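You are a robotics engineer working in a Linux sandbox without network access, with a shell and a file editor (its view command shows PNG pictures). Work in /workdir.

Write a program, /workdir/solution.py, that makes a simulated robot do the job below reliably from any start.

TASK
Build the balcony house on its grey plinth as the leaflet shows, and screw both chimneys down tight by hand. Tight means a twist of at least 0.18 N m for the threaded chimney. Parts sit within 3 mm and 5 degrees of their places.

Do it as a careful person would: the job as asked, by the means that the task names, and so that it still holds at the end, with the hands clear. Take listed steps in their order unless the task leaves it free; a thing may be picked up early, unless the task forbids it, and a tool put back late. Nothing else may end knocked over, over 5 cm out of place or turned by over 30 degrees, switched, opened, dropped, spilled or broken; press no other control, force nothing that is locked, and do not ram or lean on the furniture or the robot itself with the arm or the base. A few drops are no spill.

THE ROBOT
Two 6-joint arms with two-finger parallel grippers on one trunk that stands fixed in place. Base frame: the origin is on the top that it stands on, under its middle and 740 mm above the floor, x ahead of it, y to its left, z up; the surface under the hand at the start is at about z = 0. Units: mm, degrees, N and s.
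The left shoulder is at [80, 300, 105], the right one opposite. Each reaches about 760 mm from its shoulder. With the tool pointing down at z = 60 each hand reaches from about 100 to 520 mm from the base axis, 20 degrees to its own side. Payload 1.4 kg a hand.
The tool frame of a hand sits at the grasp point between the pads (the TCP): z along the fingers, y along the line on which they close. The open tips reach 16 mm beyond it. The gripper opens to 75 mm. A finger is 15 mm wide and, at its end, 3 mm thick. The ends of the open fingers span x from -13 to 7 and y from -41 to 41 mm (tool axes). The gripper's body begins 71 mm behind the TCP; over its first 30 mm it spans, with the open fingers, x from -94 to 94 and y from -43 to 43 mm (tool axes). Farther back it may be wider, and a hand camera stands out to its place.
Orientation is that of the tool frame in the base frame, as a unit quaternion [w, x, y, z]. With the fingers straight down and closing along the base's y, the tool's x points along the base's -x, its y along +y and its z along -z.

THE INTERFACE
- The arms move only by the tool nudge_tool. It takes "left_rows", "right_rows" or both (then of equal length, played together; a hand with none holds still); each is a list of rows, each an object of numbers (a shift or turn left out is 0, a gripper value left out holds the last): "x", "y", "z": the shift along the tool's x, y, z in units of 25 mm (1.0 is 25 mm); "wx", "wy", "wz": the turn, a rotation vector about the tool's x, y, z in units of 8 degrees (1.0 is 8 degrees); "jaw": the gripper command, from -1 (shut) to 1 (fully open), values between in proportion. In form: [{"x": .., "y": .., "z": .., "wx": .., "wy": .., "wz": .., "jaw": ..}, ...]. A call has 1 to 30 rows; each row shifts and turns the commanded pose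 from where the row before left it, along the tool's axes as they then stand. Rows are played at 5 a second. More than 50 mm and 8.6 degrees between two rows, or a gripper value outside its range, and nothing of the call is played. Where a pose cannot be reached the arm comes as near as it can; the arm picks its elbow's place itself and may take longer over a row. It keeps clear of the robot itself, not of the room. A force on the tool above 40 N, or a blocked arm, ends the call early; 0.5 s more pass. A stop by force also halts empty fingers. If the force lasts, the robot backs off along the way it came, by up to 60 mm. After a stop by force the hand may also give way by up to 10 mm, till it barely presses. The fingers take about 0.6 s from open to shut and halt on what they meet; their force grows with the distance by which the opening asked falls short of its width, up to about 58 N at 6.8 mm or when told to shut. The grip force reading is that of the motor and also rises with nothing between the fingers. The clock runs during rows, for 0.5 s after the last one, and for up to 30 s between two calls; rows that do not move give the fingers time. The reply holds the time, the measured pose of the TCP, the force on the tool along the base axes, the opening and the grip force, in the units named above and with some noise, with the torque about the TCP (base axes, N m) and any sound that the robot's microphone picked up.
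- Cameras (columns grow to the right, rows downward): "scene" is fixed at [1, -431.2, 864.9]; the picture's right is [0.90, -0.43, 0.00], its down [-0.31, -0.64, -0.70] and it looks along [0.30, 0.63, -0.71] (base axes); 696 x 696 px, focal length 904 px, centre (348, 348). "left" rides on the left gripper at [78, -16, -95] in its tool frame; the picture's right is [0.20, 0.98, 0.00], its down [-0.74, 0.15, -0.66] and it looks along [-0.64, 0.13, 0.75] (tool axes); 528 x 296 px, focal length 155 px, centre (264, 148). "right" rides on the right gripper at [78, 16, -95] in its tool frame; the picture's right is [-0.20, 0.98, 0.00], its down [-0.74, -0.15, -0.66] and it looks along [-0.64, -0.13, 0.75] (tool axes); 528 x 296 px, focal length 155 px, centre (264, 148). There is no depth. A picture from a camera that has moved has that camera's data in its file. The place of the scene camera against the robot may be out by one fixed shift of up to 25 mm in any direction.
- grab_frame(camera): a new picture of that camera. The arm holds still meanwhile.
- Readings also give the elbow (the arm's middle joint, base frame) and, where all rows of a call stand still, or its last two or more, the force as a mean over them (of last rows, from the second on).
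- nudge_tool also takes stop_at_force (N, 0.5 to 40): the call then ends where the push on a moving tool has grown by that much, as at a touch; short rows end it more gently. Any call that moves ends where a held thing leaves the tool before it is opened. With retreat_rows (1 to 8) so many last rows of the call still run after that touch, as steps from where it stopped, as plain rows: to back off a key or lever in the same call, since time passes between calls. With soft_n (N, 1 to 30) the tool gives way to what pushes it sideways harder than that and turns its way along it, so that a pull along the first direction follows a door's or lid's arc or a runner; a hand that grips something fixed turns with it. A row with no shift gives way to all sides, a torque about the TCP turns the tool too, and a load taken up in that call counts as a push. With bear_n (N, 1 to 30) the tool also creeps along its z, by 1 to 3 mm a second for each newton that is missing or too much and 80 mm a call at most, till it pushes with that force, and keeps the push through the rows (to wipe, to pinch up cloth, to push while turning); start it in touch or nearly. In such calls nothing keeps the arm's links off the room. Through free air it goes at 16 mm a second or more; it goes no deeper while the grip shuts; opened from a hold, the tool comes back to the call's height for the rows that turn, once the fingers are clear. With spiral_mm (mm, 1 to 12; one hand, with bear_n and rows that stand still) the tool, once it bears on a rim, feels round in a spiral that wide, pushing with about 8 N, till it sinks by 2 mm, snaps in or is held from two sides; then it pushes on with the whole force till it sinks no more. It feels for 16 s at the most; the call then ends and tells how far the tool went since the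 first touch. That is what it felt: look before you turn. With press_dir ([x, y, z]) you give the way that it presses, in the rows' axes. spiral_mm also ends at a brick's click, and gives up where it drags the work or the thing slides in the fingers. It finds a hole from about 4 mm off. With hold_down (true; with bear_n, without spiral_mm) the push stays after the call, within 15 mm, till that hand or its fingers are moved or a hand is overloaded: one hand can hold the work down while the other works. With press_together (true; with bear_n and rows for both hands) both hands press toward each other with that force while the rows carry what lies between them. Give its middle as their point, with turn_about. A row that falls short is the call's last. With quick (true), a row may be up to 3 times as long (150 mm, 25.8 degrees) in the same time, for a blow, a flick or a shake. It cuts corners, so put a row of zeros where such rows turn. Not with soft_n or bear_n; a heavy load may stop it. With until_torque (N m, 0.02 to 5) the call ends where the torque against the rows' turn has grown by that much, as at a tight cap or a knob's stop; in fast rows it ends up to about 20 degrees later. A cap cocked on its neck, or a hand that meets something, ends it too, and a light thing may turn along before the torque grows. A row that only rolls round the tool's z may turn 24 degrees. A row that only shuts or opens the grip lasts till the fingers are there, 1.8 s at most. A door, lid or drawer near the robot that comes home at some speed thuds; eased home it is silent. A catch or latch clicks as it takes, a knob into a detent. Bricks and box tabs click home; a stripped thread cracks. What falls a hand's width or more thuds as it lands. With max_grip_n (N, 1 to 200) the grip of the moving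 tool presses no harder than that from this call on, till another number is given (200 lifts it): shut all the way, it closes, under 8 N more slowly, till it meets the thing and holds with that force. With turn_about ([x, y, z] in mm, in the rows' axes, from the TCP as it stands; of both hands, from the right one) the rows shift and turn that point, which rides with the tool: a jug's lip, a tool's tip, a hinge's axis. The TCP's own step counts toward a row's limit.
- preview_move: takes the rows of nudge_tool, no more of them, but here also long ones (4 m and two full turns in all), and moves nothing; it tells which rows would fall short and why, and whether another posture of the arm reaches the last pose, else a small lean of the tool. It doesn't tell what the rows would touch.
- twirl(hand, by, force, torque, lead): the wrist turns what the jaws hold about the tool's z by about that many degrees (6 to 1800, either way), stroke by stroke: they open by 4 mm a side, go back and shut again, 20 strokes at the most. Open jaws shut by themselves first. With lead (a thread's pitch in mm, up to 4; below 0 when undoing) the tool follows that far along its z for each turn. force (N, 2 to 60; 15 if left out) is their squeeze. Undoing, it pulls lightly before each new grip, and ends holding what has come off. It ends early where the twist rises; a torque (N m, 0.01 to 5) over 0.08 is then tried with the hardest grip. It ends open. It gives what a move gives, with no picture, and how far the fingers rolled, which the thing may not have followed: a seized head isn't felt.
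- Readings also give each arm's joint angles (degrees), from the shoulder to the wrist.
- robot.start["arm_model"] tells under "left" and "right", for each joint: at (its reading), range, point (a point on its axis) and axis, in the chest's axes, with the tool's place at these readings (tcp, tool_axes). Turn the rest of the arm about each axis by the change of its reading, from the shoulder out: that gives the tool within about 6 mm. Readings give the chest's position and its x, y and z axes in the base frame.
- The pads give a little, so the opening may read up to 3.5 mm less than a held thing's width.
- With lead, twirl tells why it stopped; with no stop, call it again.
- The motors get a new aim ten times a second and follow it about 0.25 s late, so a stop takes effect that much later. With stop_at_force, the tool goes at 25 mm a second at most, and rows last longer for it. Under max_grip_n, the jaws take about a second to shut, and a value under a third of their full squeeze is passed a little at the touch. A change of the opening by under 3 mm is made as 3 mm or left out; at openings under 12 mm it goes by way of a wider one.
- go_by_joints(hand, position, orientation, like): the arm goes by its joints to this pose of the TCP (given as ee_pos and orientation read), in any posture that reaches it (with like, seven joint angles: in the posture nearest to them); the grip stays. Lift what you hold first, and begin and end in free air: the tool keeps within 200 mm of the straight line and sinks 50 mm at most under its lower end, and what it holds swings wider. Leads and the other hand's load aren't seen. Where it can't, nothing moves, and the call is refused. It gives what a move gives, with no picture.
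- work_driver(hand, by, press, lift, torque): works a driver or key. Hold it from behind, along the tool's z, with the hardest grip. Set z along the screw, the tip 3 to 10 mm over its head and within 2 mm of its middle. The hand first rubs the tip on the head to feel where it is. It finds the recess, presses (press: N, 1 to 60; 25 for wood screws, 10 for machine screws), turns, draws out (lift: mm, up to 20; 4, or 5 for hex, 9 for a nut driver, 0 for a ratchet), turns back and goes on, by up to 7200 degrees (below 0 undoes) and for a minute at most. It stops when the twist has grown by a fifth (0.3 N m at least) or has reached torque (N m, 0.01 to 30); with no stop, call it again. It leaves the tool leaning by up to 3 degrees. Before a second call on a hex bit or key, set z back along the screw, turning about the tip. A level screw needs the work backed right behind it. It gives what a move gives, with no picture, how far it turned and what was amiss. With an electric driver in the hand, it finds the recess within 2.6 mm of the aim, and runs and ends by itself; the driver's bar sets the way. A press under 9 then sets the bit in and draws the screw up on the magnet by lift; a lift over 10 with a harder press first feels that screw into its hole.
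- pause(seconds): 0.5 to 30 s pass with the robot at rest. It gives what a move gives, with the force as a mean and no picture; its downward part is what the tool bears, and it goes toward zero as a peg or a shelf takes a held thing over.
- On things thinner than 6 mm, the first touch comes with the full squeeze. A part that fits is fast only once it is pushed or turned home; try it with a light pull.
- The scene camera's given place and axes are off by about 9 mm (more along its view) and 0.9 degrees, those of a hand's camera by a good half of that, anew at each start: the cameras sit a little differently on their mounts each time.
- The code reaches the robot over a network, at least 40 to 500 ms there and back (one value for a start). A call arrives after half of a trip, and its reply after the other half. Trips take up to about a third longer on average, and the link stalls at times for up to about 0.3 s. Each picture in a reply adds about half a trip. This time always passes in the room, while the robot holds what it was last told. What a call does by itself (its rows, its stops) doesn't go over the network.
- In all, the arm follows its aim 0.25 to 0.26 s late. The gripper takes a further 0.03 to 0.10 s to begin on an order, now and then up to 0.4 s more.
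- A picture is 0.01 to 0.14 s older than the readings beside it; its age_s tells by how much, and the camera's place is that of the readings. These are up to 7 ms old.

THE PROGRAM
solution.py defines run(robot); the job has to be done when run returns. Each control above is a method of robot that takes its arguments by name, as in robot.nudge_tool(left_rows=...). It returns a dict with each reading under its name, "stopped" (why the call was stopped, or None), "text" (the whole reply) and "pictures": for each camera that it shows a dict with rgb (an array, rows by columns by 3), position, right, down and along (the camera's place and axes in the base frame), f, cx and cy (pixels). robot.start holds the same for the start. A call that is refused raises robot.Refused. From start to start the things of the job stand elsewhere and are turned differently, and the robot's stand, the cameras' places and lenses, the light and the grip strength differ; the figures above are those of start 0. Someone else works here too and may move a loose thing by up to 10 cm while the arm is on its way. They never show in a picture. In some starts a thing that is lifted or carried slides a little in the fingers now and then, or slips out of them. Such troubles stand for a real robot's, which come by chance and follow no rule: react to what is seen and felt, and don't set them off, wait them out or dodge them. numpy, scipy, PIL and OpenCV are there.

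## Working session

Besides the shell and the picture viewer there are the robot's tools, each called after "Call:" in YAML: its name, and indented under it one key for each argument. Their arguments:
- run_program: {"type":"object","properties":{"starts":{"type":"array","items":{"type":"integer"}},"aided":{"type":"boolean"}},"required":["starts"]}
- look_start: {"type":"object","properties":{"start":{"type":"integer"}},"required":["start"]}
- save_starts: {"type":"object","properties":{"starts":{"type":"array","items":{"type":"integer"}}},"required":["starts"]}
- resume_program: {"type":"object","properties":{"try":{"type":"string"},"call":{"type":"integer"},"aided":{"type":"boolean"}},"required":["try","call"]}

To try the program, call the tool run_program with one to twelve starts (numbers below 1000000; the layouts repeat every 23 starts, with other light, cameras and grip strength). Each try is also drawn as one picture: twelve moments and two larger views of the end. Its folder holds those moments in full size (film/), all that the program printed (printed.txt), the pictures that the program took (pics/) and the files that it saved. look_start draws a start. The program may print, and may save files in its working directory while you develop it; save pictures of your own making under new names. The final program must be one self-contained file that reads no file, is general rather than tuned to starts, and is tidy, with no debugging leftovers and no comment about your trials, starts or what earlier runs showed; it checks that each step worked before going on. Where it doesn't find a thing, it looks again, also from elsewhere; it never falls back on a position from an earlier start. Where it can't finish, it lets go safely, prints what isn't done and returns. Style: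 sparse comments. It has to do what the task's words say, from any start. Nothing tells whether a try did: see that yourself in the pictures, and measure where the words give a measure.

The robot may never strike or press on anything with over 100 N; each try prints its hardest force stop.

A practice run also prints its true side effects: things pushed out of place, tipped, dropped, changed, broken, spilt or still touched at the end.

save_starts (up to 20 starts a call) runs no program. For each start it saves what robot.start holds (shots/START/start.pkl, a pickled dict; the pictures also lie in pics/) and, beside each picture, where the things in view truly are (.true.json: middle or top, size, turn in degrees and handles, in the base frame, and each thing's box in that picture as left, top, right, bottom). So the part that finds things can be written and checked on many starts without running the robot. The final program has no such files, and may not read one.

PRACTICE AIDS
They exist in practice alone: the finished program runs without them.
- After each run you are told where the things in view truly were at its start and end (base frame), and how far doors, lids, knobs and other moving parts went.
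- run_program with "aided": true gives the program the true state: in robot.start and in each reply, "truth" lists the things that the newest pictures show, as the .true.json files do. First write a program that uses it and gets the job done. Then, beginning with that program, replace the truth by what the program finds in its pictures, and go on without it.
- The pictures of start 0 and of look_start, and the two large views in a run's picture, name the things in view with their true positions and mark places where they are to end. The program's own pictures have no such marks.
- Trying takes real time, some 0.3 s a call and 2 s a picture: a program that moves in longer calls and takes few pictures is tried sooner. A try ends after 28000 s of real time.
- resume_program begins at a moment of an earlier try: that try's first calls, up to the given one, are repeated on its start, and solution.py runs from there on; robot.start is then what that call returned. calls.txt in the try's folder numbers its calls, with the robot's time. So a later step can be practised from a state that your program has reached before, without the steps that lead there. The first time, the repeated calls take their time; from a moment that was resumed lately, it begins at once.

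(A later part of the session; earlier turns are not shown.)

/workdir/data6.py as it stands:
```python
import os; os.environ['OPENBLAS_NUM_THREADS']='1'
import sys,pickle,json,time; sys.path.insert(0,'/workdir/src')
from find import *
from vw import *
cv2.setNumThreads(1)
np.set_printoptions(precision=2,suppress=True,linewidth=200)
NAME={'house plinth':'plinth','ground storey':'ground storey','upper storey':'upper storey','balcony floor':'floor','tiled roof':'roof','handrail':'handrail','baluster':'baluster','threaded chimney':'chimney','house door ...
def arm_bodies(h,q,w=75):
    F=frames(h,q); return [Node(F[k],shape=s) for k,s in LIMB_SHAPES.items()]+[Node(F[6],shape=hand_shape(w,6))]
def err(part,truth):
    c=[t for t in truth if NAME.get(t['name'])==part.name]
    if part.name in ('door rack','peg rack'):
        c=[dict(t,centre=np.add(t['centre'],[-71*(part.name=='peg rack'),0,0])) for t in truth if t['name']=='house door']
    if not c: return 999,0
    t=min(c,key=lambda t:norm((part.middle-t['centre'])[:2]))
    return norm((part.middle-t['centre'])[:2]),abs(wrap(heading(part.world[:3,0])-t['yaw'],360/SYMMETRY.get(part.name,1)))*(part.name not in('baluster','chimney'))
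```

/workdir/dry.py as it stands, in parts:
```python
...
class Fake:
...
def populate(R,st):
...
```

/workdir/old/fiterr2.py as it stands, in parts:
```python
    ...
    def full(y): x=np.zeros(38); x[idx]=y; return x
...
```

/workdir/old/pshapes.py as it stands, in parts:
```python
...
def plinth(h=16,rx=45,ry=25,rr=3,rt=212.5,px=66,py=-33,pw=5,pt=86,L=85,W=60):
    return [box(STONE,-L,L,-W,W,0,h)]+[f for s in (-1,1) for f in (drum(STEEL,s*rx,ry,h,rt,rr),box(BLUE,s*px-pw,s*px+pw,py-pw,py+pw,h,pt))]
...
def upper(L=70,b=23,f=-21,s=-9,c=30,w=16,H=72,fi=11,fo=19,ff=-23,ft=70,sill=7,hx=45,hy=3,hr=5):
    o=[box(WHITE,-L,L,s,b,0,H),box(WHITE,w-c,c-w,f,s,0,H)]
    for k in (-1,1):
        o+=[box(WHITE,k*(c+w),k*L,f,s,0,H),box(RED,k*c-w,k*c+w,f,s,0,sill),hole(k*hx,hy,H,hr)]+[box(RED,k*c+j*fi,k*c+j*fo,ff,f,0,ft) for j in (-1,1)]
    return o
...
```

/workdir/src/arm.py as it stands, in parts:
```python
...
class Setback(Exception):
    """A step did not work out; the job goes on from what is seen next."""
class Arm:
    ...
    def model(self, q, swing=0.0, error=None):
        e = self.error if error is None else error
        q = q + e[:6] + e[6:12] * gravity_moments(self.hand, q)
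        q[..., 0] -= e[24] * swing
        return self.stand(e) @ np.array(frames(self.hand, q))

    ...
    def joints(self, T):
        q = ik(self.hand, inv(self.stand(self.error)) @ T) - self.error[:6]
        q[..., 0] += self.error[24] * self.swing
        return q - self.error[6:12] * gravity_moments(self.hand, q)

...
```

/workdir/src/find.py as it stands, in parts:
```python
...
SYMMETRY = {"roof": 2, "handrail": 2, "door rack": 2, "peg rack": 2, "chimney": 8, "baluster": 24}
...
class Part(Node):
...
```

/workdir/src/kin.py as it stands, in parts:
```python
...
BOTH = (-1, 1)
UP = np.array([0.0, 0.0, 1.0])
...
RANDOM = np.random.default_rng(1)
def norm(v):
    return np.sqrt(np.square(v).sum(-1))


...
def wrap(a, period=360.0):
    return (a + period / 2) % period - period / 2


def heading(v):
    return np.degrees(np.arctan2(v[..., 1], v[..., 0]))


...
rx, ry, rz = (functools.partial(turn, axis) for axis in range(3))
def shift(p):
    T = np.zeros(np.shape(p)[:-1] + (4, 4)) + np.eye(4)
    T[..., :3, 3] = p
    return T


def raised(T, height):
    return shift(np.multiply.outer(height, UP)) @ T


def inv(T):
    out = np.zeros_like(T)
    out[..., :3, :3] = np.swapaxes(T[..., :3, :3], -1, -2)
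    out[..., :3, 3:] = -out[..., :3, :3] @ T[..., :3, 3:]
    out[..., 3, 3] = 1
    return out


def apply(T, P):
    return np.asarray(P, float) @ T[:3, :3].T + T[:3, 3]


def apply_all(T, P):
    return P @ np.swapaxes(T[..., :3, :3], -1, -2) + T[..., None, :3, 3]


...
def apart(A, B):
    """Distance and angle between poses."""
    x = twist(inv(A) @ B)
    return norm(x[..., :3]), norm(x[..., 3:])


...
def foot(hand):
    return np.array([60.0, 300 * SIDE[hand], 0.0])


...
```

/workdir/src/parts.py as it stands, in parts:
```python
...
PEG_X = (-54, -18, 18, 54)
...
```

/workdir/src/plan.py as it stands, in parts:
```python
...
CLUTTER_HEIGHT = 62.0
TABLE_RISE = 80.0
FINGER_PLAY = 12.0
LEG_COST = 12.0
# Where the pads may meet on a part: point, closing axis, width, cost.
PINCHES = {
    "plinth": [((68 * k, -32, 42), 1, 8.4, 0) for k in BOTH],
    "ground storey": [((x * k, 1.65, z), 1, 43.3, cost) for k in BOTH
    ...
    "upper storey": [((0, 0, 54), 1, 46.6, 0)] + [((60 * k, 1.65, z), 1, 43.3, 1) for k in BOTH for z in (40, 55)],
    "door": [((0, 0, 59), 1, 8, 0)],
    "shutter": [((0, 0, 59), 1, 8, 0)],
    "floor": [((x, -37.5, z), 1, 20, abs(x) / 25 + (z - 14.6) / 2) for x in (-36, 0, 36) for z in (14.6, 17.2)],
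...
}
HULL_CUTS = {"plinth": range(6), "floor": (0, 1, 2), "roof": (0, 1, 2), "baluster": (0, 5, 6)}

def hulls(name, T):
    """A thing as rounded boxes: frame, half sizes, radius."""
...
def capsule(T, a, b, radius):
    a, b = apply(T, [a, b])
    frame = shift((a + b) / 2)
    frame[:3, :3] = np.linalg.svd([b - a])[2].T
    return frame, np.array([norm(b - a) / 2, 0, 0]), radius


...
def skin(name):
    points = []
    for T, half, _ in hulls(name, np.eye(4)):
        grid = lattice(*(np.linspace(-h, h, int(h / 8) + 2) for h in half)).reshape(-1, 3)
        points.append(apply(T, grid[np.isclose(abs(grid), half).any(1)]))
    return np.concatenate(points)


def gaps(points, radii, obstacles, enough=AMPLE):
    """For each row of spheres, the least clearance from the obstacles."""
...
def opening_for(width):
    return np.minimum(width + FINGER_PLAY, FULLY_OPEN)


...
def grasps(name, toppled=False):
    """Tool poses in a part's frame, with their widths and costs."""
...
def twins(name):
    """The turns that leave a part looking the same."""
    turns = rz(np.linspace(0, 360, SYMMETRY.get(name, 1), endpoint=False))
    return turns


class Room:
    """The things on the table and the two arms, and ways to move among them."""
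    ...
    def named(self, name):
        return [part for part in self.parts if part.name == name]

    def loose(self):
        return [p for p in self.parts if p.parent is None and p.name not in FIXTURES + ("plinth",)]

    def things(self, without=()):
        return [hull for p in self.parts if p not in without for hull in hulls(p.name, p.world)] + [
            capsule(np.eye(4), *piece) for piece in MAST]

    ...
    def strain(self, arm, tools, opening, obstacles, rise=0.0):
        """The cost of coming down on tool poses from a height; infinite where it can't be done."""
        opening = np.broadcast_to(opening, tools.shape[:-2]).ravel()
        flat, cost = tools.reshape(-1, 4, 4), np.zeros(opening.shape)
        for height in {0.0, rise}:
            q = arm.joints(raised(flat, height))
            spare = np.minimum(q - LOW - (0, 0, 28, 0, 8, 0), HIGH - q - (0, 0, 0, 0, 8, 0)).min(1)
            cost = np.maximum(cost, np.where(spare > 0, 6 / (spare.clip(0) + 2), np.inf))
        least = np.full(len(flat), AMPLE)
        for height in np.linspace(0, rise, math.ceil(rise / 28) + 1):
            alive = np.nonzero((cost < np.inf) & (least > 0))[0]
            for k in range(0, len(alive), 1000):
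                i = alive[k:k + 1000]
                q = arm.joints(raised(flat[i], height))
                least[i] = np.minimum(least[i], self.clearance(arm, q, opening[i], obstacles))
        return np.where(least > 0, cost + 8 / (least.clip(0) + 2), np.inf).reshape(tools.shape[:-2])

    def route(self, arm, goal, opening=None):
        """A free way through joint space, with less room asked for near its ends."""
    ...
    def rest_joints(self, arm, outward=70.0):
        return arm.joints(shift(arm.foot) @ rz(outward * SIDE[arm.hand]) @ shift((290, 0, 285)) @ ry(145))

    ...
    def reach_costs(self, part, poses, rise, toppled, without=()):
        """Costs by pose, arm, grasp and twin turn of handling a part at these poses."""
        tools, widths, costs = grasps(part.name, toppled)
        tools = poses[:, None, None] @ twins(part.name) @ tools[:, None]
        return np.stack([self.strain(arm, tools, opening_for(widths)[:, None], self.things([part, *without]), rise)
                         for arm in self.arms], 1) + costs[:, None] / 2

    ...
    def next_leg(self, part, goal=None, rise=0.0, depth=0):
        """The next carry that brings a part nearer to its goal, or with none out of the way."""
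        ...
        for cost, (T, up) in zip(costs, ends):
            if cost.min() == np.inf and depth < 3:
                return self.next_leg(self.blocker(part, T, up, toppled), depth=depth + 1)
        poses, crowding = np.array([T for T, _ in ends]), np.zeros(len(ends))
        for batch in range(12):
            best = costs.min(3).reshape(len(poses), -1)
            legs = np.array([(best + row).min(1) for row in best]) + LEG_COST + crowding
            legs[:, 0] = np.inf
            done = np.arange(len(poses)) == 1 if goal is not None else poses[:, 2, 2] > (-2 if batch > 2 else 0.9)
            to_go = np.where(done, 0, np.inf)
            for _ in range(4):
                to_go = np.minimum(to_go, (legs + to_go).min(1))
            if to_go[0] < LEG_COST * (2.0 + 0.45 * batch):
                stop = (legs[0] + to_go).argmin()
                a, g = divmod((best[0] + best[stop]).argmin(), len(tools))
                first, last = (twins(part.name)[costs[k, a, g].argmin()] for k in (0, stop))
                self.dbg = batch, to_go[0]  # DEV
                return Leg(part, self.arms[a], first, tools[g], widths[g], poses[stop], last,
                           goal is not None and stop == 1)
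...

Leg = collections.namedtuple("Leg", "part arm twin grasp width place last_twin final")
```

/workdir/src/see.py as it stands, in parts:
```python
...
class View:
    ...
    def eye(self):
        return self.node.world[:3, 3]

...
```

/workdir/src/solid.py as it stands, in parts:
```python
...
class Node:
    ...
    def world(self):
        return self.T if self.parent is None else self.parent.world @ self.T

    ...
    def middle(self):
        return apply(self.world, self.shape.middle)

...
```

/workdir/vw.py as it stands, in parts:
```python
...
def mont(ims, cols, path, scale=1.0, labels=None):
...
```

```bash
cd /workdir && python - <<'E'
s=open('src/plan.py').read()
s=s.replace('''    "door": [((0, 0, 59), 1, 8, 0)],
    "shutter": [((0, 0, 59), 1, 8, 0)],''','''    "door": [((0, 0, 56), 0, 36, 0), ((0, 0, 54), 1, 8, 2)],
    "shutter": [((0, 0, 56), 0, 28, 0), ((0, 0, 54), 1, 8, 2)],''')
s=s.replace('''    turns = rz(np.linspace(0, 360, SYMMETRY.get(name, 1), endpoint=False))
    return turns
''','''    return rz(np.linspace(0, 360, SYMMETRY.get(name, 1), endpoint=False))
''')
s=s[:s.index('\nLeg = collections')]
s=s.replace('''HULL_CUTS =''','''# The leaflet's order. A part has its seat on a host, meets its guide at entry above the seat,
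# and is let go at release above it.
Step = collections.namedtuple("Step", "name host seat entry release")
STEPS = [Step("ground storey", "plinth", (0, 27.7, 19.7), 192.3, 0),
         Step("door", "ground storey", (0, -15.25, 4.7), 65.3, 22),
         Step("floor", "plinth", (0, 5.5, 89.7), 122.3, 0),
         Step("upper storey", "plinth", (0, 27.7, 96.5), 115.5, 0),
         *[Step("shutter", "upper storey", (30 * k, -15.25, 4.7), 67.3, 24) for k in BOTH],
         *[Step("baluster", "floor", (x, -37.5, 7.8), 10, 0) for x in PEG_X],
         Step("handrail", "floor", (0, -37.5, 39.8), 7.4, 0),
         Step("roof", "plinth", (0, 28, 168.5), 43.5, 0),
         *[Step("chimney", "plinth", (45 * k, 28, 204.5), 7.5, 0) for k in BOTH]]
Leg = collections.namedtuple("Leg", "part arm twin grasp width place last_twin final")
Drag = collections.namedtuple("Drag", "arm grasp width path")
HULL_CUTS =''')
s+='''
    def askew(self, arm, T):
        """How far a plinth is from lying end-on to an arm, and how far away it is."""
        out = T[..., :2, 3] - arm.foot[:2]
        return abs(wrap(heading(T[..., 0]) - heading(out), 180)), norm(out)

    def handy(self, plinth, slack):
        return any(angle < 15 + slack and 340 - slack < distance < 420 + 2 * slack
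                   for angle, distance in (self.askew(arm, plinth.world) for arm in self.arms))

    def sweep_gaps(self, paths, part):
        rim = skin("plinth")[(skin("plinth")[:, 2] == 0) & (abs(skin("plinth")[:, :2]) > (84, 59)).any(1)]
        points = apply_all(paths, rim + 5 * UP).reshape(len(paths), -1, 3)
        return gaps(points, 0, hulls(part.name, part.world), 30)

    def plan_drag(self, plinth):
        """A way to slide the plinth end-on to the nearer arm that disturbs few parts."""
        arm, here, n = min(self.arms, key=lambda a: norm(a.foot - plinth.middle)), plinth.world, 1500
        bearing = heading(here[:3, 3] - arm.foot) + RANDOM.normal(0, 10, n)
        distance, skew = RANDOM.uniform(345, 410, n), RANDOM.uniform(-10, 10, n)
        slide = arm.foot + rz(bearing)[:, :3, 0] * distance[:, None] - here[:3, 3]
        swivel = wrap(bearing + skew + 180 * RANDOM.integers(2, size=n) - heading(here[:, 0]))
        share = np.linspace(0, 1, 13)
        bulge = RANDOM.normal(size=(n, 1, 3)) * (20, 20, 0) * np.sin(np.pi * share)[:, None]
        paths = shift(slide[:, None] * share[:, None] + bulge) @ here @ rz(
            swivel[:, None] * share ** RANDOM.uniform(1, 2, (n, 1)))
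        cost = abs(swivel) / 40 + abs(skew) / 10 + (norm(slide) + norm(bulge).max(1) + distance) / 80
        movable = [p for p in self.loose() if p.name not in ("door", "shutter")]
        for part in self.parts:
            if part is not plinth and part.parent is None:
                gap = self.sweep_gaps(paths[:, 1:], part)
                limit = min(8, self.sweep_gaps(paths[:1, :1], part)[0] - 1)
                cost += 3 * (gap < 10) if part in movable else 100 * (gap < limit) - gap / 30
        tools, widths, grasp_costs = grasps("plinth")
        for path in paths[np.argsort(cost)[:25]]:
            gone = [plinth] + [p for p in movable if self.sweep_gaps(path[None, 1:], p)[0] < 10]
            obstacles, opening = self.things(gone + [p for p in self.parts if p.parent]), opening_for(widths)
            total = grasp_costs + self.strain(arm, path[:, None] @ tools, opening, obstacles).max(0) + self.strain(
                arm, path[[0, -1], None] @ tools, opening, obstacles, TABLE_RISE).sum(0) + self.strain(
                arm, here @ tools, opening, self.things(gone[1:]), TABLE_RISE)
            if total.min() < np.inf:
                return Drag(arm, tools[total.argmin()], widths[total.argmin()], path)
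        raise Setback("found no way to turn the plinth")
'''
open('src/plan.py','w').write(s)
s=open('dry.py').read()
s=s[:s.index('SE=[')]+'''
def draw(R,label=''):
    k=0.3; im=np.zeros((int(800*k),int(1650*k),3),np.uint8)+30
    px=lambda p:(int((800-p[1])*k*8),int((720-p[0])*k*8))
    for s in (300,-300): cv2.circle(im,px((60,s)),int(40*k*8),(70,70,70),1,16,3)
    for p in R.parts:
        P=np.array([px(q) for q in apply(p.world,p.shape.corners)]); cv2.polylines(im,[cv2.convexHull(P)],True,(255,255,255) if p.name!='plinth' else (255,255,0),1,16,3)
    return im
def go(R,arm,q,op=None):
    t=time.time(); p=R.route(arm,q,op); arm.q=q; arm.node.T=arm.model(q)[-1]; R.rows+=len(p); R.tt=max(R.tt,time.time()-t)
def move(R,leg,rise):
    a=leg.arm; o=R.arms[a is R.arms[0]]; p=leg.part
    if abs(o.q-R.rest_joints(o)).max()>5: go(R,o,R.rest_joints(o))
    go(R,a,a.joints(raised(p.world@leg.twin@leg.grasp,TABLE_RISE)),opening_for(leg.width))
    a.held=p; p.parent=a.node; p.T=inv(leg.grasp); a.width=leg.width
    go(R,a,a.joints(raised(leg.place@leg.last_twin@leg.grasp,rise if leg.final else TABLE_RISE)))
    a.held=None; p.parent=None; p.T=leg.place; a.width=opening_for(leg.width)
    lean=np.degrees(np.arccos(-(leg.place@leg.grasp)[2,2]))
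    return f"{p.name[:3].upper() if leg.final else p.name[:3]}{a.hand[0]}{lean:.0f}"+(f"[{R.dbg[0]}]" if R.dbg[0]>3 else '')
if __name__=='__main__':
  ims=[]
  for st in eval(sys.argv[1]):
    R=Room(Fake(st)); populate(R,st); R.unknown_height=CLUTTER_HEIGHT; R.rows=0; R.tt=0; t=time.time(); out=[]
    pl=R.named('plinth')[0]; R.parts.append(Part('leaflet',shift([max([630]+[apply(p.world,p.shape.corners)[:,0].max()+105 for p in R.parts if abs(p.middle[1]-pl.middle[1])<230]),pl.middle[1],0])@rz(-90)))
    P=np.concatenate([apply(p.world,p.shape.corners) for p in R.loose()]); R.strip=np.array([[40,P[:,1].min()],[455,P[:,1].max()]])
    for a in R.arms: a.q=R.rest_joints(a)
    try:
        if not R.handy(pl,5):
            d=R.plan_drag(pl); R.reserved=[h for T in d.path for h in hulls('plinth',T)[:1]]+[capsule(np.eye(4),d.path[-1][:3,3],d.arm.foot,45)]
            while True:
                b=[p for p in R.loose() if p.name not in('door','shutter') and R.sweep_gaps(d.path[None,1:],p)[0]<8]
                if not b: break
                out.append(move(R,R.next_leg(b[0]),0))
            out.append(f"DRAG{apart(d.path[0],d.path[-1])[0]:.0f}/{apart(d.path[0],d.path[-1])[1]:.0f}/r{R.askew(d.arm,d.path[-1])[1]:.0f}"); pl.T=d.path[-1]; R.reserved=R.reserved[-2:]
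        ims.append(draw(R))
        for s in STEPS:
            goal=R.named(s.host)[0].world@shift(s.seat); p=min([p for p in R.loose() if p.name==s.name],key=lambda p:norm(p.middle-goal[:3,3]))
            for k in range(8):
                leg=R.next_leg(p,raised(goal,s.release),s.entry-s.release+18); out.append(move(R,leg,s.entry-s.release+18))
                if leg.final: p.parent=pl; p.T=inv(pl.world)@goal; break
    except Setback as e: out.append('!!!! '+str(e))
    print(st,f'{time.time()-t:.0f}s rows {R.rows} rt {R.tt:.1f} n{len(out)}',' '.join(out),flush=True)
  from vw import mont
  mont(ims,3,f'v/{sys.argv[2]}.png')
'''
open('dry.py','w').write(s)
E
(python dry.py "range(12)" a > /tmp/a.txt 2>&1 & python dry.py "range(12,23)" b > /tmp/b.txt 2>&1; wait; cat /tmp/a.txt /tmp/b.txt)
```

```text
Still running in the background as job /tmp/bash_jobs.1000/e68661d1e7dc (pid 2547).
```

```bash
cat /tmp/a.txt /tmp/b.txt; kill -- -$(cat /tmp/bash_jobs.1000/e68661d1e7dc/pid)
```

```text
0 3s rows 976 rt 0.1 n19 grol0 GROl63 door28 DOOl28 FLOl28 uppl0 UPPl35 shul21 SHUl42 shul42 SHUr63 BALl28 BALl14 BALl7 BALl35 HANl7 ROOl35 CHIl35 CHIl28
```

```bash
cd /workdir && python - <<'E'
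s=open('src/plan.py').read()
s=s.replace('''            done = np.arange(len(poses)) == 1 if goal is not None else poses[:, 2, 2] > (-2 if batch > 2 else 0.9)
            to_go = np.where(done, 0, np.inf)
''','''            to_go = np.full(len(poses), np.inf)
            to_go[1:None if goal is None else 2] = 0
''')
open('src/plan.py','w').write(s)
E
(timeout 200 python dry.py "range(12)" a > /tmp/a.txt 2>&1 & timeout 200 python dry.py "range(12,23)" b > /tmp/b.txt 2>&1; wait; cat /tmp/a.txt /tmp/b.txt)
```

```text
0 4s rows 976 rt 0.1 n19 grol0 GROl63 door28 DOOl28 FLOl28 uppl0 UPPl35 shul21 SHUl42 shul42 SHUr63 BALl28 BALl14 BALl7 BALl35 HANl7 ROOl35 CHIl35 CHIl28
1 5s rows 998 rt 0.2 n20 uppr28 DRAG17/74/r352 grol0 GROr63 door14 DOOl56 FLOr28 UPPr35 shur14 SHUr42 shur21 SHUl63 BALr28 BALr7 BALr35 BALr35 HANr49 ROOr49 CHIr35 CHIr28
2 3s rows 736 rt 0.1 n17 DRAG6/63/r355 grol0 GROl63 DOOr56 flol0 FLOl28 UPPl49 SHUr49 SHUr49 BALl7 BALl7 BALl35 BALl28 HANl7 ROOl35 CHIl28 CHIl35
3 3s rows 57 rt 0.0 n3 DRAG26/15/r349 GROr56 !!!! found no way to bring the door to its place
4 5s rows 1012 rt 0.1 n20 DRAG47/48/r346 grol0 GROr56 door14 DOOr14 FLOr28 uppl35 UPPr35 shur14 SHUl56 shur28 SHUl56 BALr14 BALr7 BALr7 BALr45 HANr28 ROOr49 CHIr35 CHIr28
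5 3s rows 778 rt 0.1 n18 DRAG9/76/r348 grol7 GROl63 DOOr56 flol0 FLOl28 UPPl35 shur35 SHUr63 SHUr63 BALl7 BALl28 BALl7 BALl28 HANl42 ROOl35 CHIl28 CHIl35
6 4s rows 751 rt 0.1 n19 DRAG26/72/r350 grol0 GROl63 DOOr56 flol0 FLOl28 uppl7 UPPl35 shur35 SHUr63 SHUl42 BALl7 BALl21 BALl28 BALl28 HANl7 ROOl35 CHIl28 CHIl35
7 3s rows 77 rt 0.0 n2 GROr63 !!!! found no way to bring the door to its place
8 4s rows 206 rt 0.0 n7 DRAG49/95/r350 GROl56 DOOr63 FLOl28 uppl0 UPPl35 !!!! found no way to bring the shutter to its place
9 3s rows 870 rt 0.1 n19 grol0 GROl63 dool28 DOOl35 FLOl28 uppl7 UPPl35 shul21 SHUl42 shul42 SHUr63 BALl28 BALl28 BALl7 BALl35 HANl7 ROOl42 CHIl35 CHIl28
10 2s rows 720 rt 0.1 n16 DRAG67/50/r364 grol0 GROl63 DOOr56 FLOl28 UPPl35 SHUr49 SHUr56 BALl7 BALl7 BALl35 BALr35 HANl7 ROOl35 CHIl35 CHIl49
11 2s rows 104 rt 0.0 n5 uppl14 DRAG91/83/r349 grol0 GROl63 !!!! neither hand can get at the door or its place
12 5s rows 1110 rt 0.1 n21 hanr7 DRAG54/71/r348 grol28 GROr56 door28 DOOl56 FLOr28 uppl49 UPPr35 shur21 SHUl63 shur21 SHUl56 BALr28 BALr7 BALr28 BALr0 HANr7 ROOr56 CHIr35 CHIr28
13 4s rows 107 rt 0.0 n4 DRAG2/41/r365 grol7 GROr63 !!!! found no way to bring the door to its place
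14 3s rows 808 rt 0.1 n18 ball14 DRAG33/75/r356 grol0 GROl63 DOOr56 FLOl28 uppl7 UPPl35 SHUr63 SHUr63 BALl7 BALl7 BALl28 BALl28 HANl7 ROOl35 CHIl28 CHIl35
15 4s rows 1086 rt 0.1 n20 DRAG48/64/r347 grol14 GROr56 door14 DOOl56 FLOr28 uppl35 UPPr35 shur14 SHUl63 shur14 SHUl56 BALr14 BALr7 BALr28 BALr0 HANr21 ROOr49 CHIr35 CHIr28
16 3s rows 67 rt 0.0 n2 GROr63 !!!! found no way to bring the door to its place
17 3s rows 830 rt 0.1 n17 DRAG6/53/r384 grol0 GROl63 DOOr56 FLOl28 uppl21 UPPl35 SHUr49 SHUr49 BALl14 BALl14 BALr28 BALr28 HANl7 ROOl42 CHIl28 CHIl35
18 2s rows 670 rt 0.1 n16 DRAG14/27/r353 grol7 GROl63 DOOr56 FLOl28 UPPl35 SHUr42 SHUr42 BALl7 BALl28 BALl7 BALl28 HANl7 ROOl35 CHIl28 CHIl35
19 5s rows 1117 rt 0.1 n21 DRAG43/52/r368 grol7 GROr63 door35 DOOl56 FLOr28 uppr21 UPPr35 shur14 SHUl63 shur14 SHUl63 BALr28 BALr28 BALr7 BALr7 HANr7 rool21 ROOr35 CHIr42 CHIr28
20 3s rows 768 rt 0.1 n18 hanl0 DRAG5/81/r355 grol0 GROl63 DOOr56 FLOl28 UPPl35 shur35 SHUr63 SHUl42 BALl7 BALl7 BALl7 BALl35 HANl7 ROOl42 CHIl42 CHIl35
21 1s rows 150 rt 0.1 n5 grol0 GROl63 DOOl56 FLOl28 !!!! neither hand can get at the upper storey or its place
22 3s rows 760 rt 0.1 n17 DRAG33/42/r373 grol7 GROl63 DOOr56 FLOl28 uppl0 UPPl35 SHUr56 SHUr56 BALl7 BALl42 BALr35 BALl28 HANl28 ROOl35 CHIl42 CHIl35
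```

```bash
cd /workdir && cat > site.py <<'E'
from dry import *
for r,dy in eval(sys.argv[1]):
    R=Room(Fake(0)); H=shift(foot('left'))@shift([r,0,0])@rz(dy); R.parts=[Part('plinth',H)]; out=[]
    for s in STEPS:
        n=s.name; part=Part(n,R.named(s.host)[0].world@shift(s.seat)); c=R.reach_costs(part,raised(part.world,s.release)[None],s.entry-s.release+18,False)[0,0]
        if s.release: c[grasps(n)[1]<10]=np.inf
        g,k=np.unravel_index(c.argmin(),c.shape); G=twins(n)[k]@grasps(n)[0][g]
        L=np.degrees(np.arccos(-grasps(n)[0][c.min(1)<np.inf][:,2,2]))
        if n not in('baluster','handrail'): out.append(f"{n[:3]} c{c.min():.1f} "+(f"L{L.min():.0f}-{L.max():.0f}/{np.degrees(np.arccos(-G[2,2])):.0f}" if len(L) else '         '))
        R.parts.append(part)
    print(r,dy,' | '.join(out))
E
mv site.py t_site.py; python t_site.py "[(r,a) for r in (330,370,410,450) for a in (0,-15,-25,-35,-45,-55,-180+25,-180+45)]"
```

```text
330 0 gro c2.0 L56-70/63 | doo cinf           | flo c2.2 L21-70/35 | upp c2.0 L28-70/42 | shu cinf           | shu cinf           | roo c2.1 L28-70/35 | chi c1.4 L21-70/35 | chi c1.4 L28-70/35
330 -15 gro c1.9 L56-70/63 | doo c2.3 L0-63/21 | flo c2.2 L21-70/35 | upp c2.1 L28-70/42 | shu cinf           | shu cinf           | roo c2.1 L28-70/42 | chi c1.5 L28-70/35 | chi c1.5 L28-70/35
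330 -25 gro c1.8 L56-70/63 | doo c2.0 L0-70/14 | flo c2.2 L21-70/35 | upp c2.2 L35-70/49 | shu c3.5 L42-70/63 | shu c4.6 L63-70/70 | roo c2.2 L28-70/42 | chi c1.5 L21-70/35 | chi c1.5 L28-70/42
330 -35 gro c1.8 L42-70/63 | doo c2.2 L7-70/28 | flo c2.2 L28-70/42 | upp c2.3 L35-70/56 | shu c2.4 L28-70/42 | shu c2.5 L28-70/42 | roo c2.3 L35-70/49 | chi c1.5 L21-70/35 | chi c1.5 L28-70/35
330 -45 gro c2.1 L42-70/63 | doo c2.6 L56-70/56 | flo c2.3 L28-70/42 | upp c2.7 L49-70/70 | shu c2.5 L28-70/42 | shu c2.6 L35-70/42 | roo c2.4 L28-70/56 | chi c1.5 L21-70/35 | chi c1.5 L28-70/35
330 -55 gro cinf           | doo c2.6 L56-70/56 | flo c2.5 L28-70/42 | upp c3.8 L70-70/70 | shu c2.4 L28-70/42 | shu c2.5 L28-70/42 | roo c2.7 L35-70/63 | chi c1.5 L28-70/35 | chi c1.5 L28-70/35
330 -155 gro c1.8 L56-70/63 | doo c2.0 L0-70/14 | flo c2.2 L21-70/35 | upp c2.2 L35-70/49 | shu c4.6 L63-70/70 | shu c3.5 L42-70/63 | roo c2.2 L28-70/42 | chi c1.5 L28-70/42 | chi c1.5 L21-70/35
330 -135 gro c2.1 L42-70/63 | doo c2.6 L56-70/56 | flo c2.3 L28-70/42 | upp c2.7 L49-70/70 | shu c2.6 L35-70/42 | shu c2.5 L28-70/42 | roo c2.4 L28-70/56 | chi c1.5 L28-70/35 | chi c1.5 L21-70/35
370 0 gro c1.9 L56-70/63 | doo cinf           | flo c2.1 L21-70/35 | upp c2.0 L28-70/42 | shu cinf           | shu cinf           | roo c2.1 L28-70/35 | chi c1.4 L21-70/35 | chi c1.4 L28-70/35
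370 -15 gro c1.9 L56-70/63 | doo c2.4 L7-63/28 | flo c2.2 L21-70/35 | upp c2.0 L28-70/42 | shu cinf           | shu cinf           | roo c2.1 L28-70/42 | chi c1.5 L28-70/35 | chi c1.5 L35-70/42
370 -25 gro c1.8 L56-70/63 | doo c2.0 L7-70/21 | flo c2.2 L28-70/35 | upp c2.1 L35-70/42 | shu c3.0 L35-70/70 | shu c3.3 L63-70/70 | roo c2.2 L28-70/42 | chi c1.5 L28-70/35 | chi c1.5 L35-70/42
370 -35 gro c1.8 L56-70/63 | doo c2.4 L14-70/28 | flo c2.2 L28-70/42 | upp c2.2 L35-70/49 | shu c2.6 L28-70/35 | shu c2.5 L35-70/42 | roo c2.3 L35-70/49 | chi c1.5 L28-70/35 | chi c1.5 L28-70/42
370 -45 gro c1.9 L42-70/63 | doo c2.6 L56-70/56 | flo c2.3 L28-70/42 | upp c2.5 L42-70/63 | shu c2.5 L28-70/42 | shu c2.6 L35-70/49 | roo c2.4 L35-70/56 | chi c1.5 L28-70/35 | chi c1.5 L28-70/35
370 -55 gro cinf           | doo c2.6 L56-70/56 | flo c2.4 L28-70/42 | upp c3.7 L70-70/70 | shu c2.4 L28-70/42 | shu c2.5 L35-70/42 | roo c2.6 L35-70/63 | chi c1.5 L28-70/35 | chi c1.5 L28-70/35
370 -155 gro c1.8 L56-70/63 | doo c2.0 L7-70/21 | flo c2.2 L28-70/35 | upp c2.1 L35-70/42 | shu c3.3 L63-70/70 | shu c3.0 L35-70/70 | roo c2.2 L28-70/42 | chi c1.5 L35-70/42 | chi c1.5 L28-70/35
370 -135 gro c1.9 L42-70/63 | doo c2.6 L56-70/56 | flo c2.3 L28-70/42 | upp c2.5 L42-70/63 | shu c2.6 L35-70/49 | shu c2.5 L28-70/42 | roo c2.4 L35-70/56 | chi c1.5 L28-70/35 | chi c1.5 L28-70/35
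410 0 gro c1.8 L56-70/63 | doo cinf           | flo c2.2 L28-70/42 | upp c2.0 L28-70/42 | shu cinf           | shu cinf           | roo c2.1 L28-70/42 | chi c1.4 L28-70/35 | chi c1.5 L35-70/42
410 -15 gro c1.8 L56-70/63 | doo c2.7 L21-63/35 | flo c2.2 L28-70/42 | upp c2.0 L28-70/42 | shu cinf           | shu cinf           | roo c2.1 L35-70/42 | chi c1.5 L28-70/35 | chi c1.5 L35-70/42
410 -25 gro c1.8 L56-70/63 | doo c2.1 L14-70/28 | flo c2.2 L28-70/42 | upp c2.1 L35-70/42 | shu c2.9 L42-70/63 | shu c3.2 L63-70/70 | roo c2.2 L35-70/42 | chi c1.5 L28-70/35 | chi c1.5 L35-70/42
410 -35 gro c1.8 L56-70/63 | doo c2.6 L14-70/28 | flo c2.2 L28-70/42 | upp c2.2 L42-70/49 | shu c2.7 L28-70/56 | shu c2.6 L35-70/42 | roo c2.3 L35-70/49 | chi c1.5 L28-70/35 | chi c1.5 L35-70/42
410 -45 gro c1.9 L42-70/63 | doo c2.6 L56-70/56 | flo c2.3 L35-70/42 | upp c2.4 L42-70/63 | shu c2.5 L35-70/42 | shu c2.6 L42-70/49 | roo c2.4 L35-70/56 | chi c1.5 L28-70/35 | chi c1.5 L35-70/42
410 -55 gro c2.5 L70-70/70 | doo c2.6 L56-70/56 | flo c2.5 L28-70/56 | upp c3.7 L70-70/70 | shu c2.4 L28-70/42 | shu c2.5 L35-70/42 | roo c2.6 L42-70/63 | chi c1.5 L28-70/42 | chi c1.5 L35-70/42
410 -155 gro c1.8 L56-70/63 | doo c2.1 L14-70/28 | flo c2.2 L28-70/42 | upp c2.1 L35-70/42 | shu c3.2 L63-70/70 | shu c2.9 L42-70/63 | roo c2.2 L35-70/42 | chi c1.5 L35-70/42 | chi c1.5 L28-70/35
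410 -135 gro c1.9 L42-70/63 | doo c2.6 L56-70/56 | flo c2.3 L35-70/42 | upp c2.4 L42-70/63 | shu c2.6 L42-70/49 | shu c2.5 L35-70/42 | roo c2.4 L35-70/56 | chi c1.5 L35-70/42 | chi c1.5 L28-70/35
450 0 gro c1.8 L56-70/63 | doo cinf           | flo c2.2 L28-70/42 | upp c2.0 L35-70/42 | shu cinf           | shu cinf           | roo c2.1 L35-70/42 | chi c1.4 L28-70/35 | chi c1.6 L42-70/49
450 -15 gro c1.8 L56-70/63 | doo c3.4 L42-42/42 | flo c2.2 L28-70/42 | upp c2.0 L35-70/42 | shu cinf           | shu cinf           | roo c2.2 L35-70/42 | chi c1.5 L28-70/42 | chi c1.6 L42-70/49
450 -25 gro c1.8 L56-70/63 | doo c2.3 L21-70/35 | flo c2.2 L28-70/42 | upp c2.1 L35-70/49 | shu c2.9 L42-70/63 | shu c3.4 L70-70/70 | roo c2.2 L42-70/49 | chi c1.5 L28-70/42 | chi c1.6 L42-70/49
450 -35 gro c1.8 L56-70/63 | doo c2.6 L14-70/56 | flo c2.2 L35-70/42 | upp c2.2 L42-70/49 | shu c2.7 L28-70/56 | shu c2.7 L42-70/63 | roo c2.3 L42-70/49 | chi c1.5 L35-70/42 | chi c1.6 L42-70/49
450 -45 gro c1.9 L42-70/63 | doo c2.6 L56-70/56 | flo c2.4 L35-70/49 | upp c2.4 L42-70/63 | shu c2.5 L35-70/49 | shu c2.6 L49-70/56 | roo c2.4 L49-70/56 | chi c1.5 L35-70/42 | chi c1.6 L42-70/49
450 -55 gro c2.3 L70-70/70 | doo c2.6 L56-70/56 | flo c2.5 L35-70/56 | upp c3.0 L70-70/70 | shu c2.4 L35-70/42 | shu c2.5 L42-70/49 | roo c2.6 L63-70/63 | chi c1.5 L35-70/42 | chi c1.6 L42-70/49
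450 -155 gro c1.8 L56-70/63 | doo c2.3 L21-70/35 | flo c2.2 L28-70/42 | upp c2.1 L35-70/49 | shu c3.4 L70-70/70 | shu c2.9 L42-70/63 | roo c2.2 L42-70/49 | chi c1.6 L42-70/49 | chi c1.5 L28-70/42
450 -135 gro c1.9 L42-70/63 | doo c2.6 L56-70/56 | flo c2.4 L35-70/49 | upp c2.4 L42-70/63 | shu c2.6 L49-70/56 | shu c2.5 L35-70/49 | roo c2.4 L49-70/56 | chi c1.6 L42-70/49 | chi c1.5 L35-70/42
```

```bash
cd /workdir && python - <<'E'
s=open('src/plan.py').read()
a=s.index('    def askew'); b=s.index('    def sweep_gaps')
s=s[:a]+'''    def builder(self, plinth):
        return min(self.arms, key=lambda arm: norm(arm.foot - plinth.middle))

    def handy(self, plinth, slack):
        out = plinth.world[:3, 3] - self.builder(plinth).foot
        skew = abs(wrap(heading(plinth.world[:, 1]) - heading(out)))
        return abs(skew - SITE_SKEW) < slack and abs(norm(out) - SITE_DISTANCE) < 35 + 2 * slack

'''+s[b:]
s=s.replace('''        """A way to slide the plinth end-on to the nearer arm that disturbs few parts."""
        arm, here, n = min(self.arms, key=lambda a: norm(a.foot - plinth.middle)), plinth.world, 1500
''','''        """A way to slide the plinth to a handy pose that disturbs few parts."""
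        arm, here, n = self.builder(plinth), plinth.world, 1500
''')
s=s.replace('RANDOM.uniform(345, 410, n), RANDOM.uniform(-10, 10, n)','SITE_DISTANCE + RANDOM.uniform(-35, 35, n), SITE_SKEW * RANDOM.choice(BOTH, n)')
s=s.replace("wrap(bearing + skew + 180 * RANDOM.integers(2, size=n) - heading(here[:, 0]))","wrap(bearing + skew - heading(here[:, 1]))")
s=s.replace("abs(swivel) / 40 + abs(skew) / 10 +","abs(swivel) / 40 +")
s=s.replace("LEG_COST = 12.0\n","""LEG_COST = 12.0
# So far from an arm's foot and so skew to it, the house can be reached from its end and its front.
SITE_DISTANCE, SITE_SKEW = 380.0, 54.0
""")
s=s.replace("cost = np.maximum(cost, np.where(spare > 0, 6 / (spare.clip(0) + 2), np.inf))","cost = np.maximum(cost, np.where(spare > 0, 6 / (spare.clip(0) + 2) + q[:, 1].clip(25) / 20 - 1.25, np.inf))")
open('src/plan.py','w').write(s)
s=open('dry.py').read()
s=s.replace("/r{R.askew(d.arm,d.path[-1])[1]:.0f}","").replace('''{lean:.0f}"''','''{lean:.0f}{'F'*int(leg.width<9)}"''').replace("R.handy(pl,5)","R.handy(pl,6)")
open('dry.py','w').write(s)
E
(timeout 200 python dry.py "range(12)" a > /tmp/a.txt 2>&1 & timeout 200 python dry.py "range(12,23)" b > /tmp/b.txt 2>&1; wait; cat /tmp/a.txt /tmp/b.txt)
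```

```text
0 3s rows 671 rt 0.2 n17 DRAG25/22 grol0 GROl63 DOOl56 FLOl35 uppl0 UPPl42 SHUl49 SHUl49 BALl28 BALl7 BALl7 BALl35 HANl7 ROOl49 CHIl35 CHIl28
1 3s rows 800 rt 0.1 n17 uppr28 DRAG26/35 grol7 GROr56 DOOr56 FLOr28 UPPr49 SHUr49 SHUr42 BALr7 BALr28 BALr42 BALr35 HANr49 ROOr56 CHIr35 CHIr28
2 3s rows 852 rt 0.1 n17 DRAG2/25 grol0 GROl63 DOOr56 flol0 FLOl35 UPPl56 SHUl49 SHUr56 BALl0 BALl14 BALr49 BALl35 HANl7 ROOl42 CHIl28 CHIl35
3 3s rows 793 rt 0.1 n17 DRAG28/16 GROr63 DOOr56 FLOr35 UPPl63 SHUr42 SHUr49 BALr0 BALr0 BALr28 BALr42 hanl28 HANr7 rool0 ROOr42 CHIr28 CHIr35
4 4s rows 825 rt 0.1 n18 DRAG31/19 grol0 GROr56 DOOr56 FLOr35 uppl42 UPPr49 SHUr49 SHUr42 BALr7 BALr7 BALr0 BALr45 hanl7 HANr7 ROOr56 CHIr35 CHIr28
5 3s rows 630 rt 0.1 n17 DRAG20/42 grol14 GROl63 DOOl56 flol0 FLOl35 UPPl49 SHUl42 SHUl56 BALl0 BALl28 BALl35 BALl7 HANl42 ROOl42 CHIl28 CHIl35
6 3s rows 683 rt 0.2 n18 DRAG26/37 grol7 GROl63 DOOl56 flol0 FLOl35 uppl7 UPPl49 SHUl42 SHUl56 BALl0 BALl28 BALl42 BALl7 HANl7 ROOl42 CHIl28 CHIl35
7 3s rows 712 rt 0.1 n17 DRAG6/42 GROr63 DOOr56 flol7 FLOr35 uppl42 UPPr49 SHUr42 SHUr49 BALr0 BALr28 BALr35 BALr42 HANr7 ROOr56 CHIr35 CHIr35
8 2s rows 391 rt 0.1 n14 DRAG15/51 GROl56 DOOl56 FLOl35 uppl0 UPPl49 SHUl42 SHUl56 BALl0 BALl7 BALl7 BALl35 HANl7 !!!! neither hand can get at the roof or its place
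9 3s rows 731 rt 0.1 n17 DRAG33/24 grol0 GROl63 DOOl56 FLOl35 uppl14 UPPl49 SHUl49 SHUl49 BALl14 BALl7 BALl7 BALl49 HANl7 ROOl49 CHIl35 CHIr49
10 2s rows 767 rt 0.1 n16 DRAG75/13 grol0 GROl63 DOOr56 FLOl35 UPPl49 SHUl49 SHUr56 BALl0 BALl7 BALr35 BALr42 HANl7 ROOl42 CHIl42 CHIl35
11 2s rows 374 rt 0.1 n11 uppl21 DRAG21/46 GROl63 DOOl56 flol0 FLOl35 UPPl42 SHUl42 SHUl56 BALl14 !!!! neither hand can get at the baluster or its place
12 4s rows 830 rt 0.1 n18 hanr7 DRAG43/36 grol42 GROr63 DOOr56 FLOr35 uppl49 UPPr49 SHUr49 SHUr42 BALr7 BALr28 BALr28 BALr0 HANr7 ROOr56 CHIr35 CHIr28
13 2s rows 710 rt 0.1 n16 DRAG29/73 GROl63 DOOr56 FLOr35 uppl42 UPPr49 SHUr42 SHUr49 BALr0 BALr0 BALr7 BALr28 HANr28 ROOr56 CHIr28 CHIr28
14 3s rows 626 rt 0.1 n17 DRAG21/39 grol0 GROl63 DOOl56 FLOl28 uppl7 UPPl49 SHUl49 SHUl56 BALl14 BALl7 BALl7 BALl42 HANl7 ROOl42 CHIl28 CHIl35
15 3s rows 714 rt 0.1 n17 DRAG55/33 grol14 GROr63 DOOr56 FLOr35 uppl35 UPPr49 SHUr42 SHUr42 BALr7 BALr7 BALr28 BALr0 HANr21 ROOr56 CHIr35 CHIr28
16 1s rows 222 rt 0.0 n6 DRAG12/29 GROl63 DOOr56 flol0 FLOr35 !!!! neither hand can get at the upper storey or its place
17 3s rows 829 rt 0.1 n17 DRAG7/25 grol0 GROl63 DOOr56 FLOl28 uppl21 UPPl49 SHUl49 SHUr56 BALl7 BALl21 BALr42 BALr28 HANl7 ROOl49 CHIl28 CHIl35
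18 2s rows 714 rt 0.2 n15 grol7 GROl63 DOOr56 FLOl35 UPPl49 SHUl49 SHUr49 BALl0 BALl7 BALl7 BALr28 HANl7 ROOl42 CHIl28 CHIl35
19 5s rows 832 rt 0.1 n18 DRAG54/18 grol7 GROr56 DOOr56 FLOr35 uppr14[4] UPPr35 SHUr49 SHUr42 BALr7 BALr28 BALr7 BALr0 HANr7 rool35 ROOr42 CHIr35 CHIr28
20 3s rows 905 rt 0.1 n17 hanl0 DRAG14/67 GROl63 DOOl56 FLOl28 uppl14 UPPr63 SHUl49 SHUl49 BALl7 BALl7 BALl0 BALl42 HANl7 ROOl49 CHIl42 CHIl28
21 1s rows 189 rt 0.1 n6 DRAG17/16 grol0 GROl63 DOOl56 FLOl35 !!!! neither hand can get at the upper storey or its place
22 3s rows 855 rt 0.1 n17 DRAG39/79 grol7 GROl63 DOOr56 FLOl28 uppl0 UPPl49 SHUl49 SHUr56 BALl0 BALr42 BALl42 BALr35 HANl35 ROOl42 CHIl42 CHIl35
```

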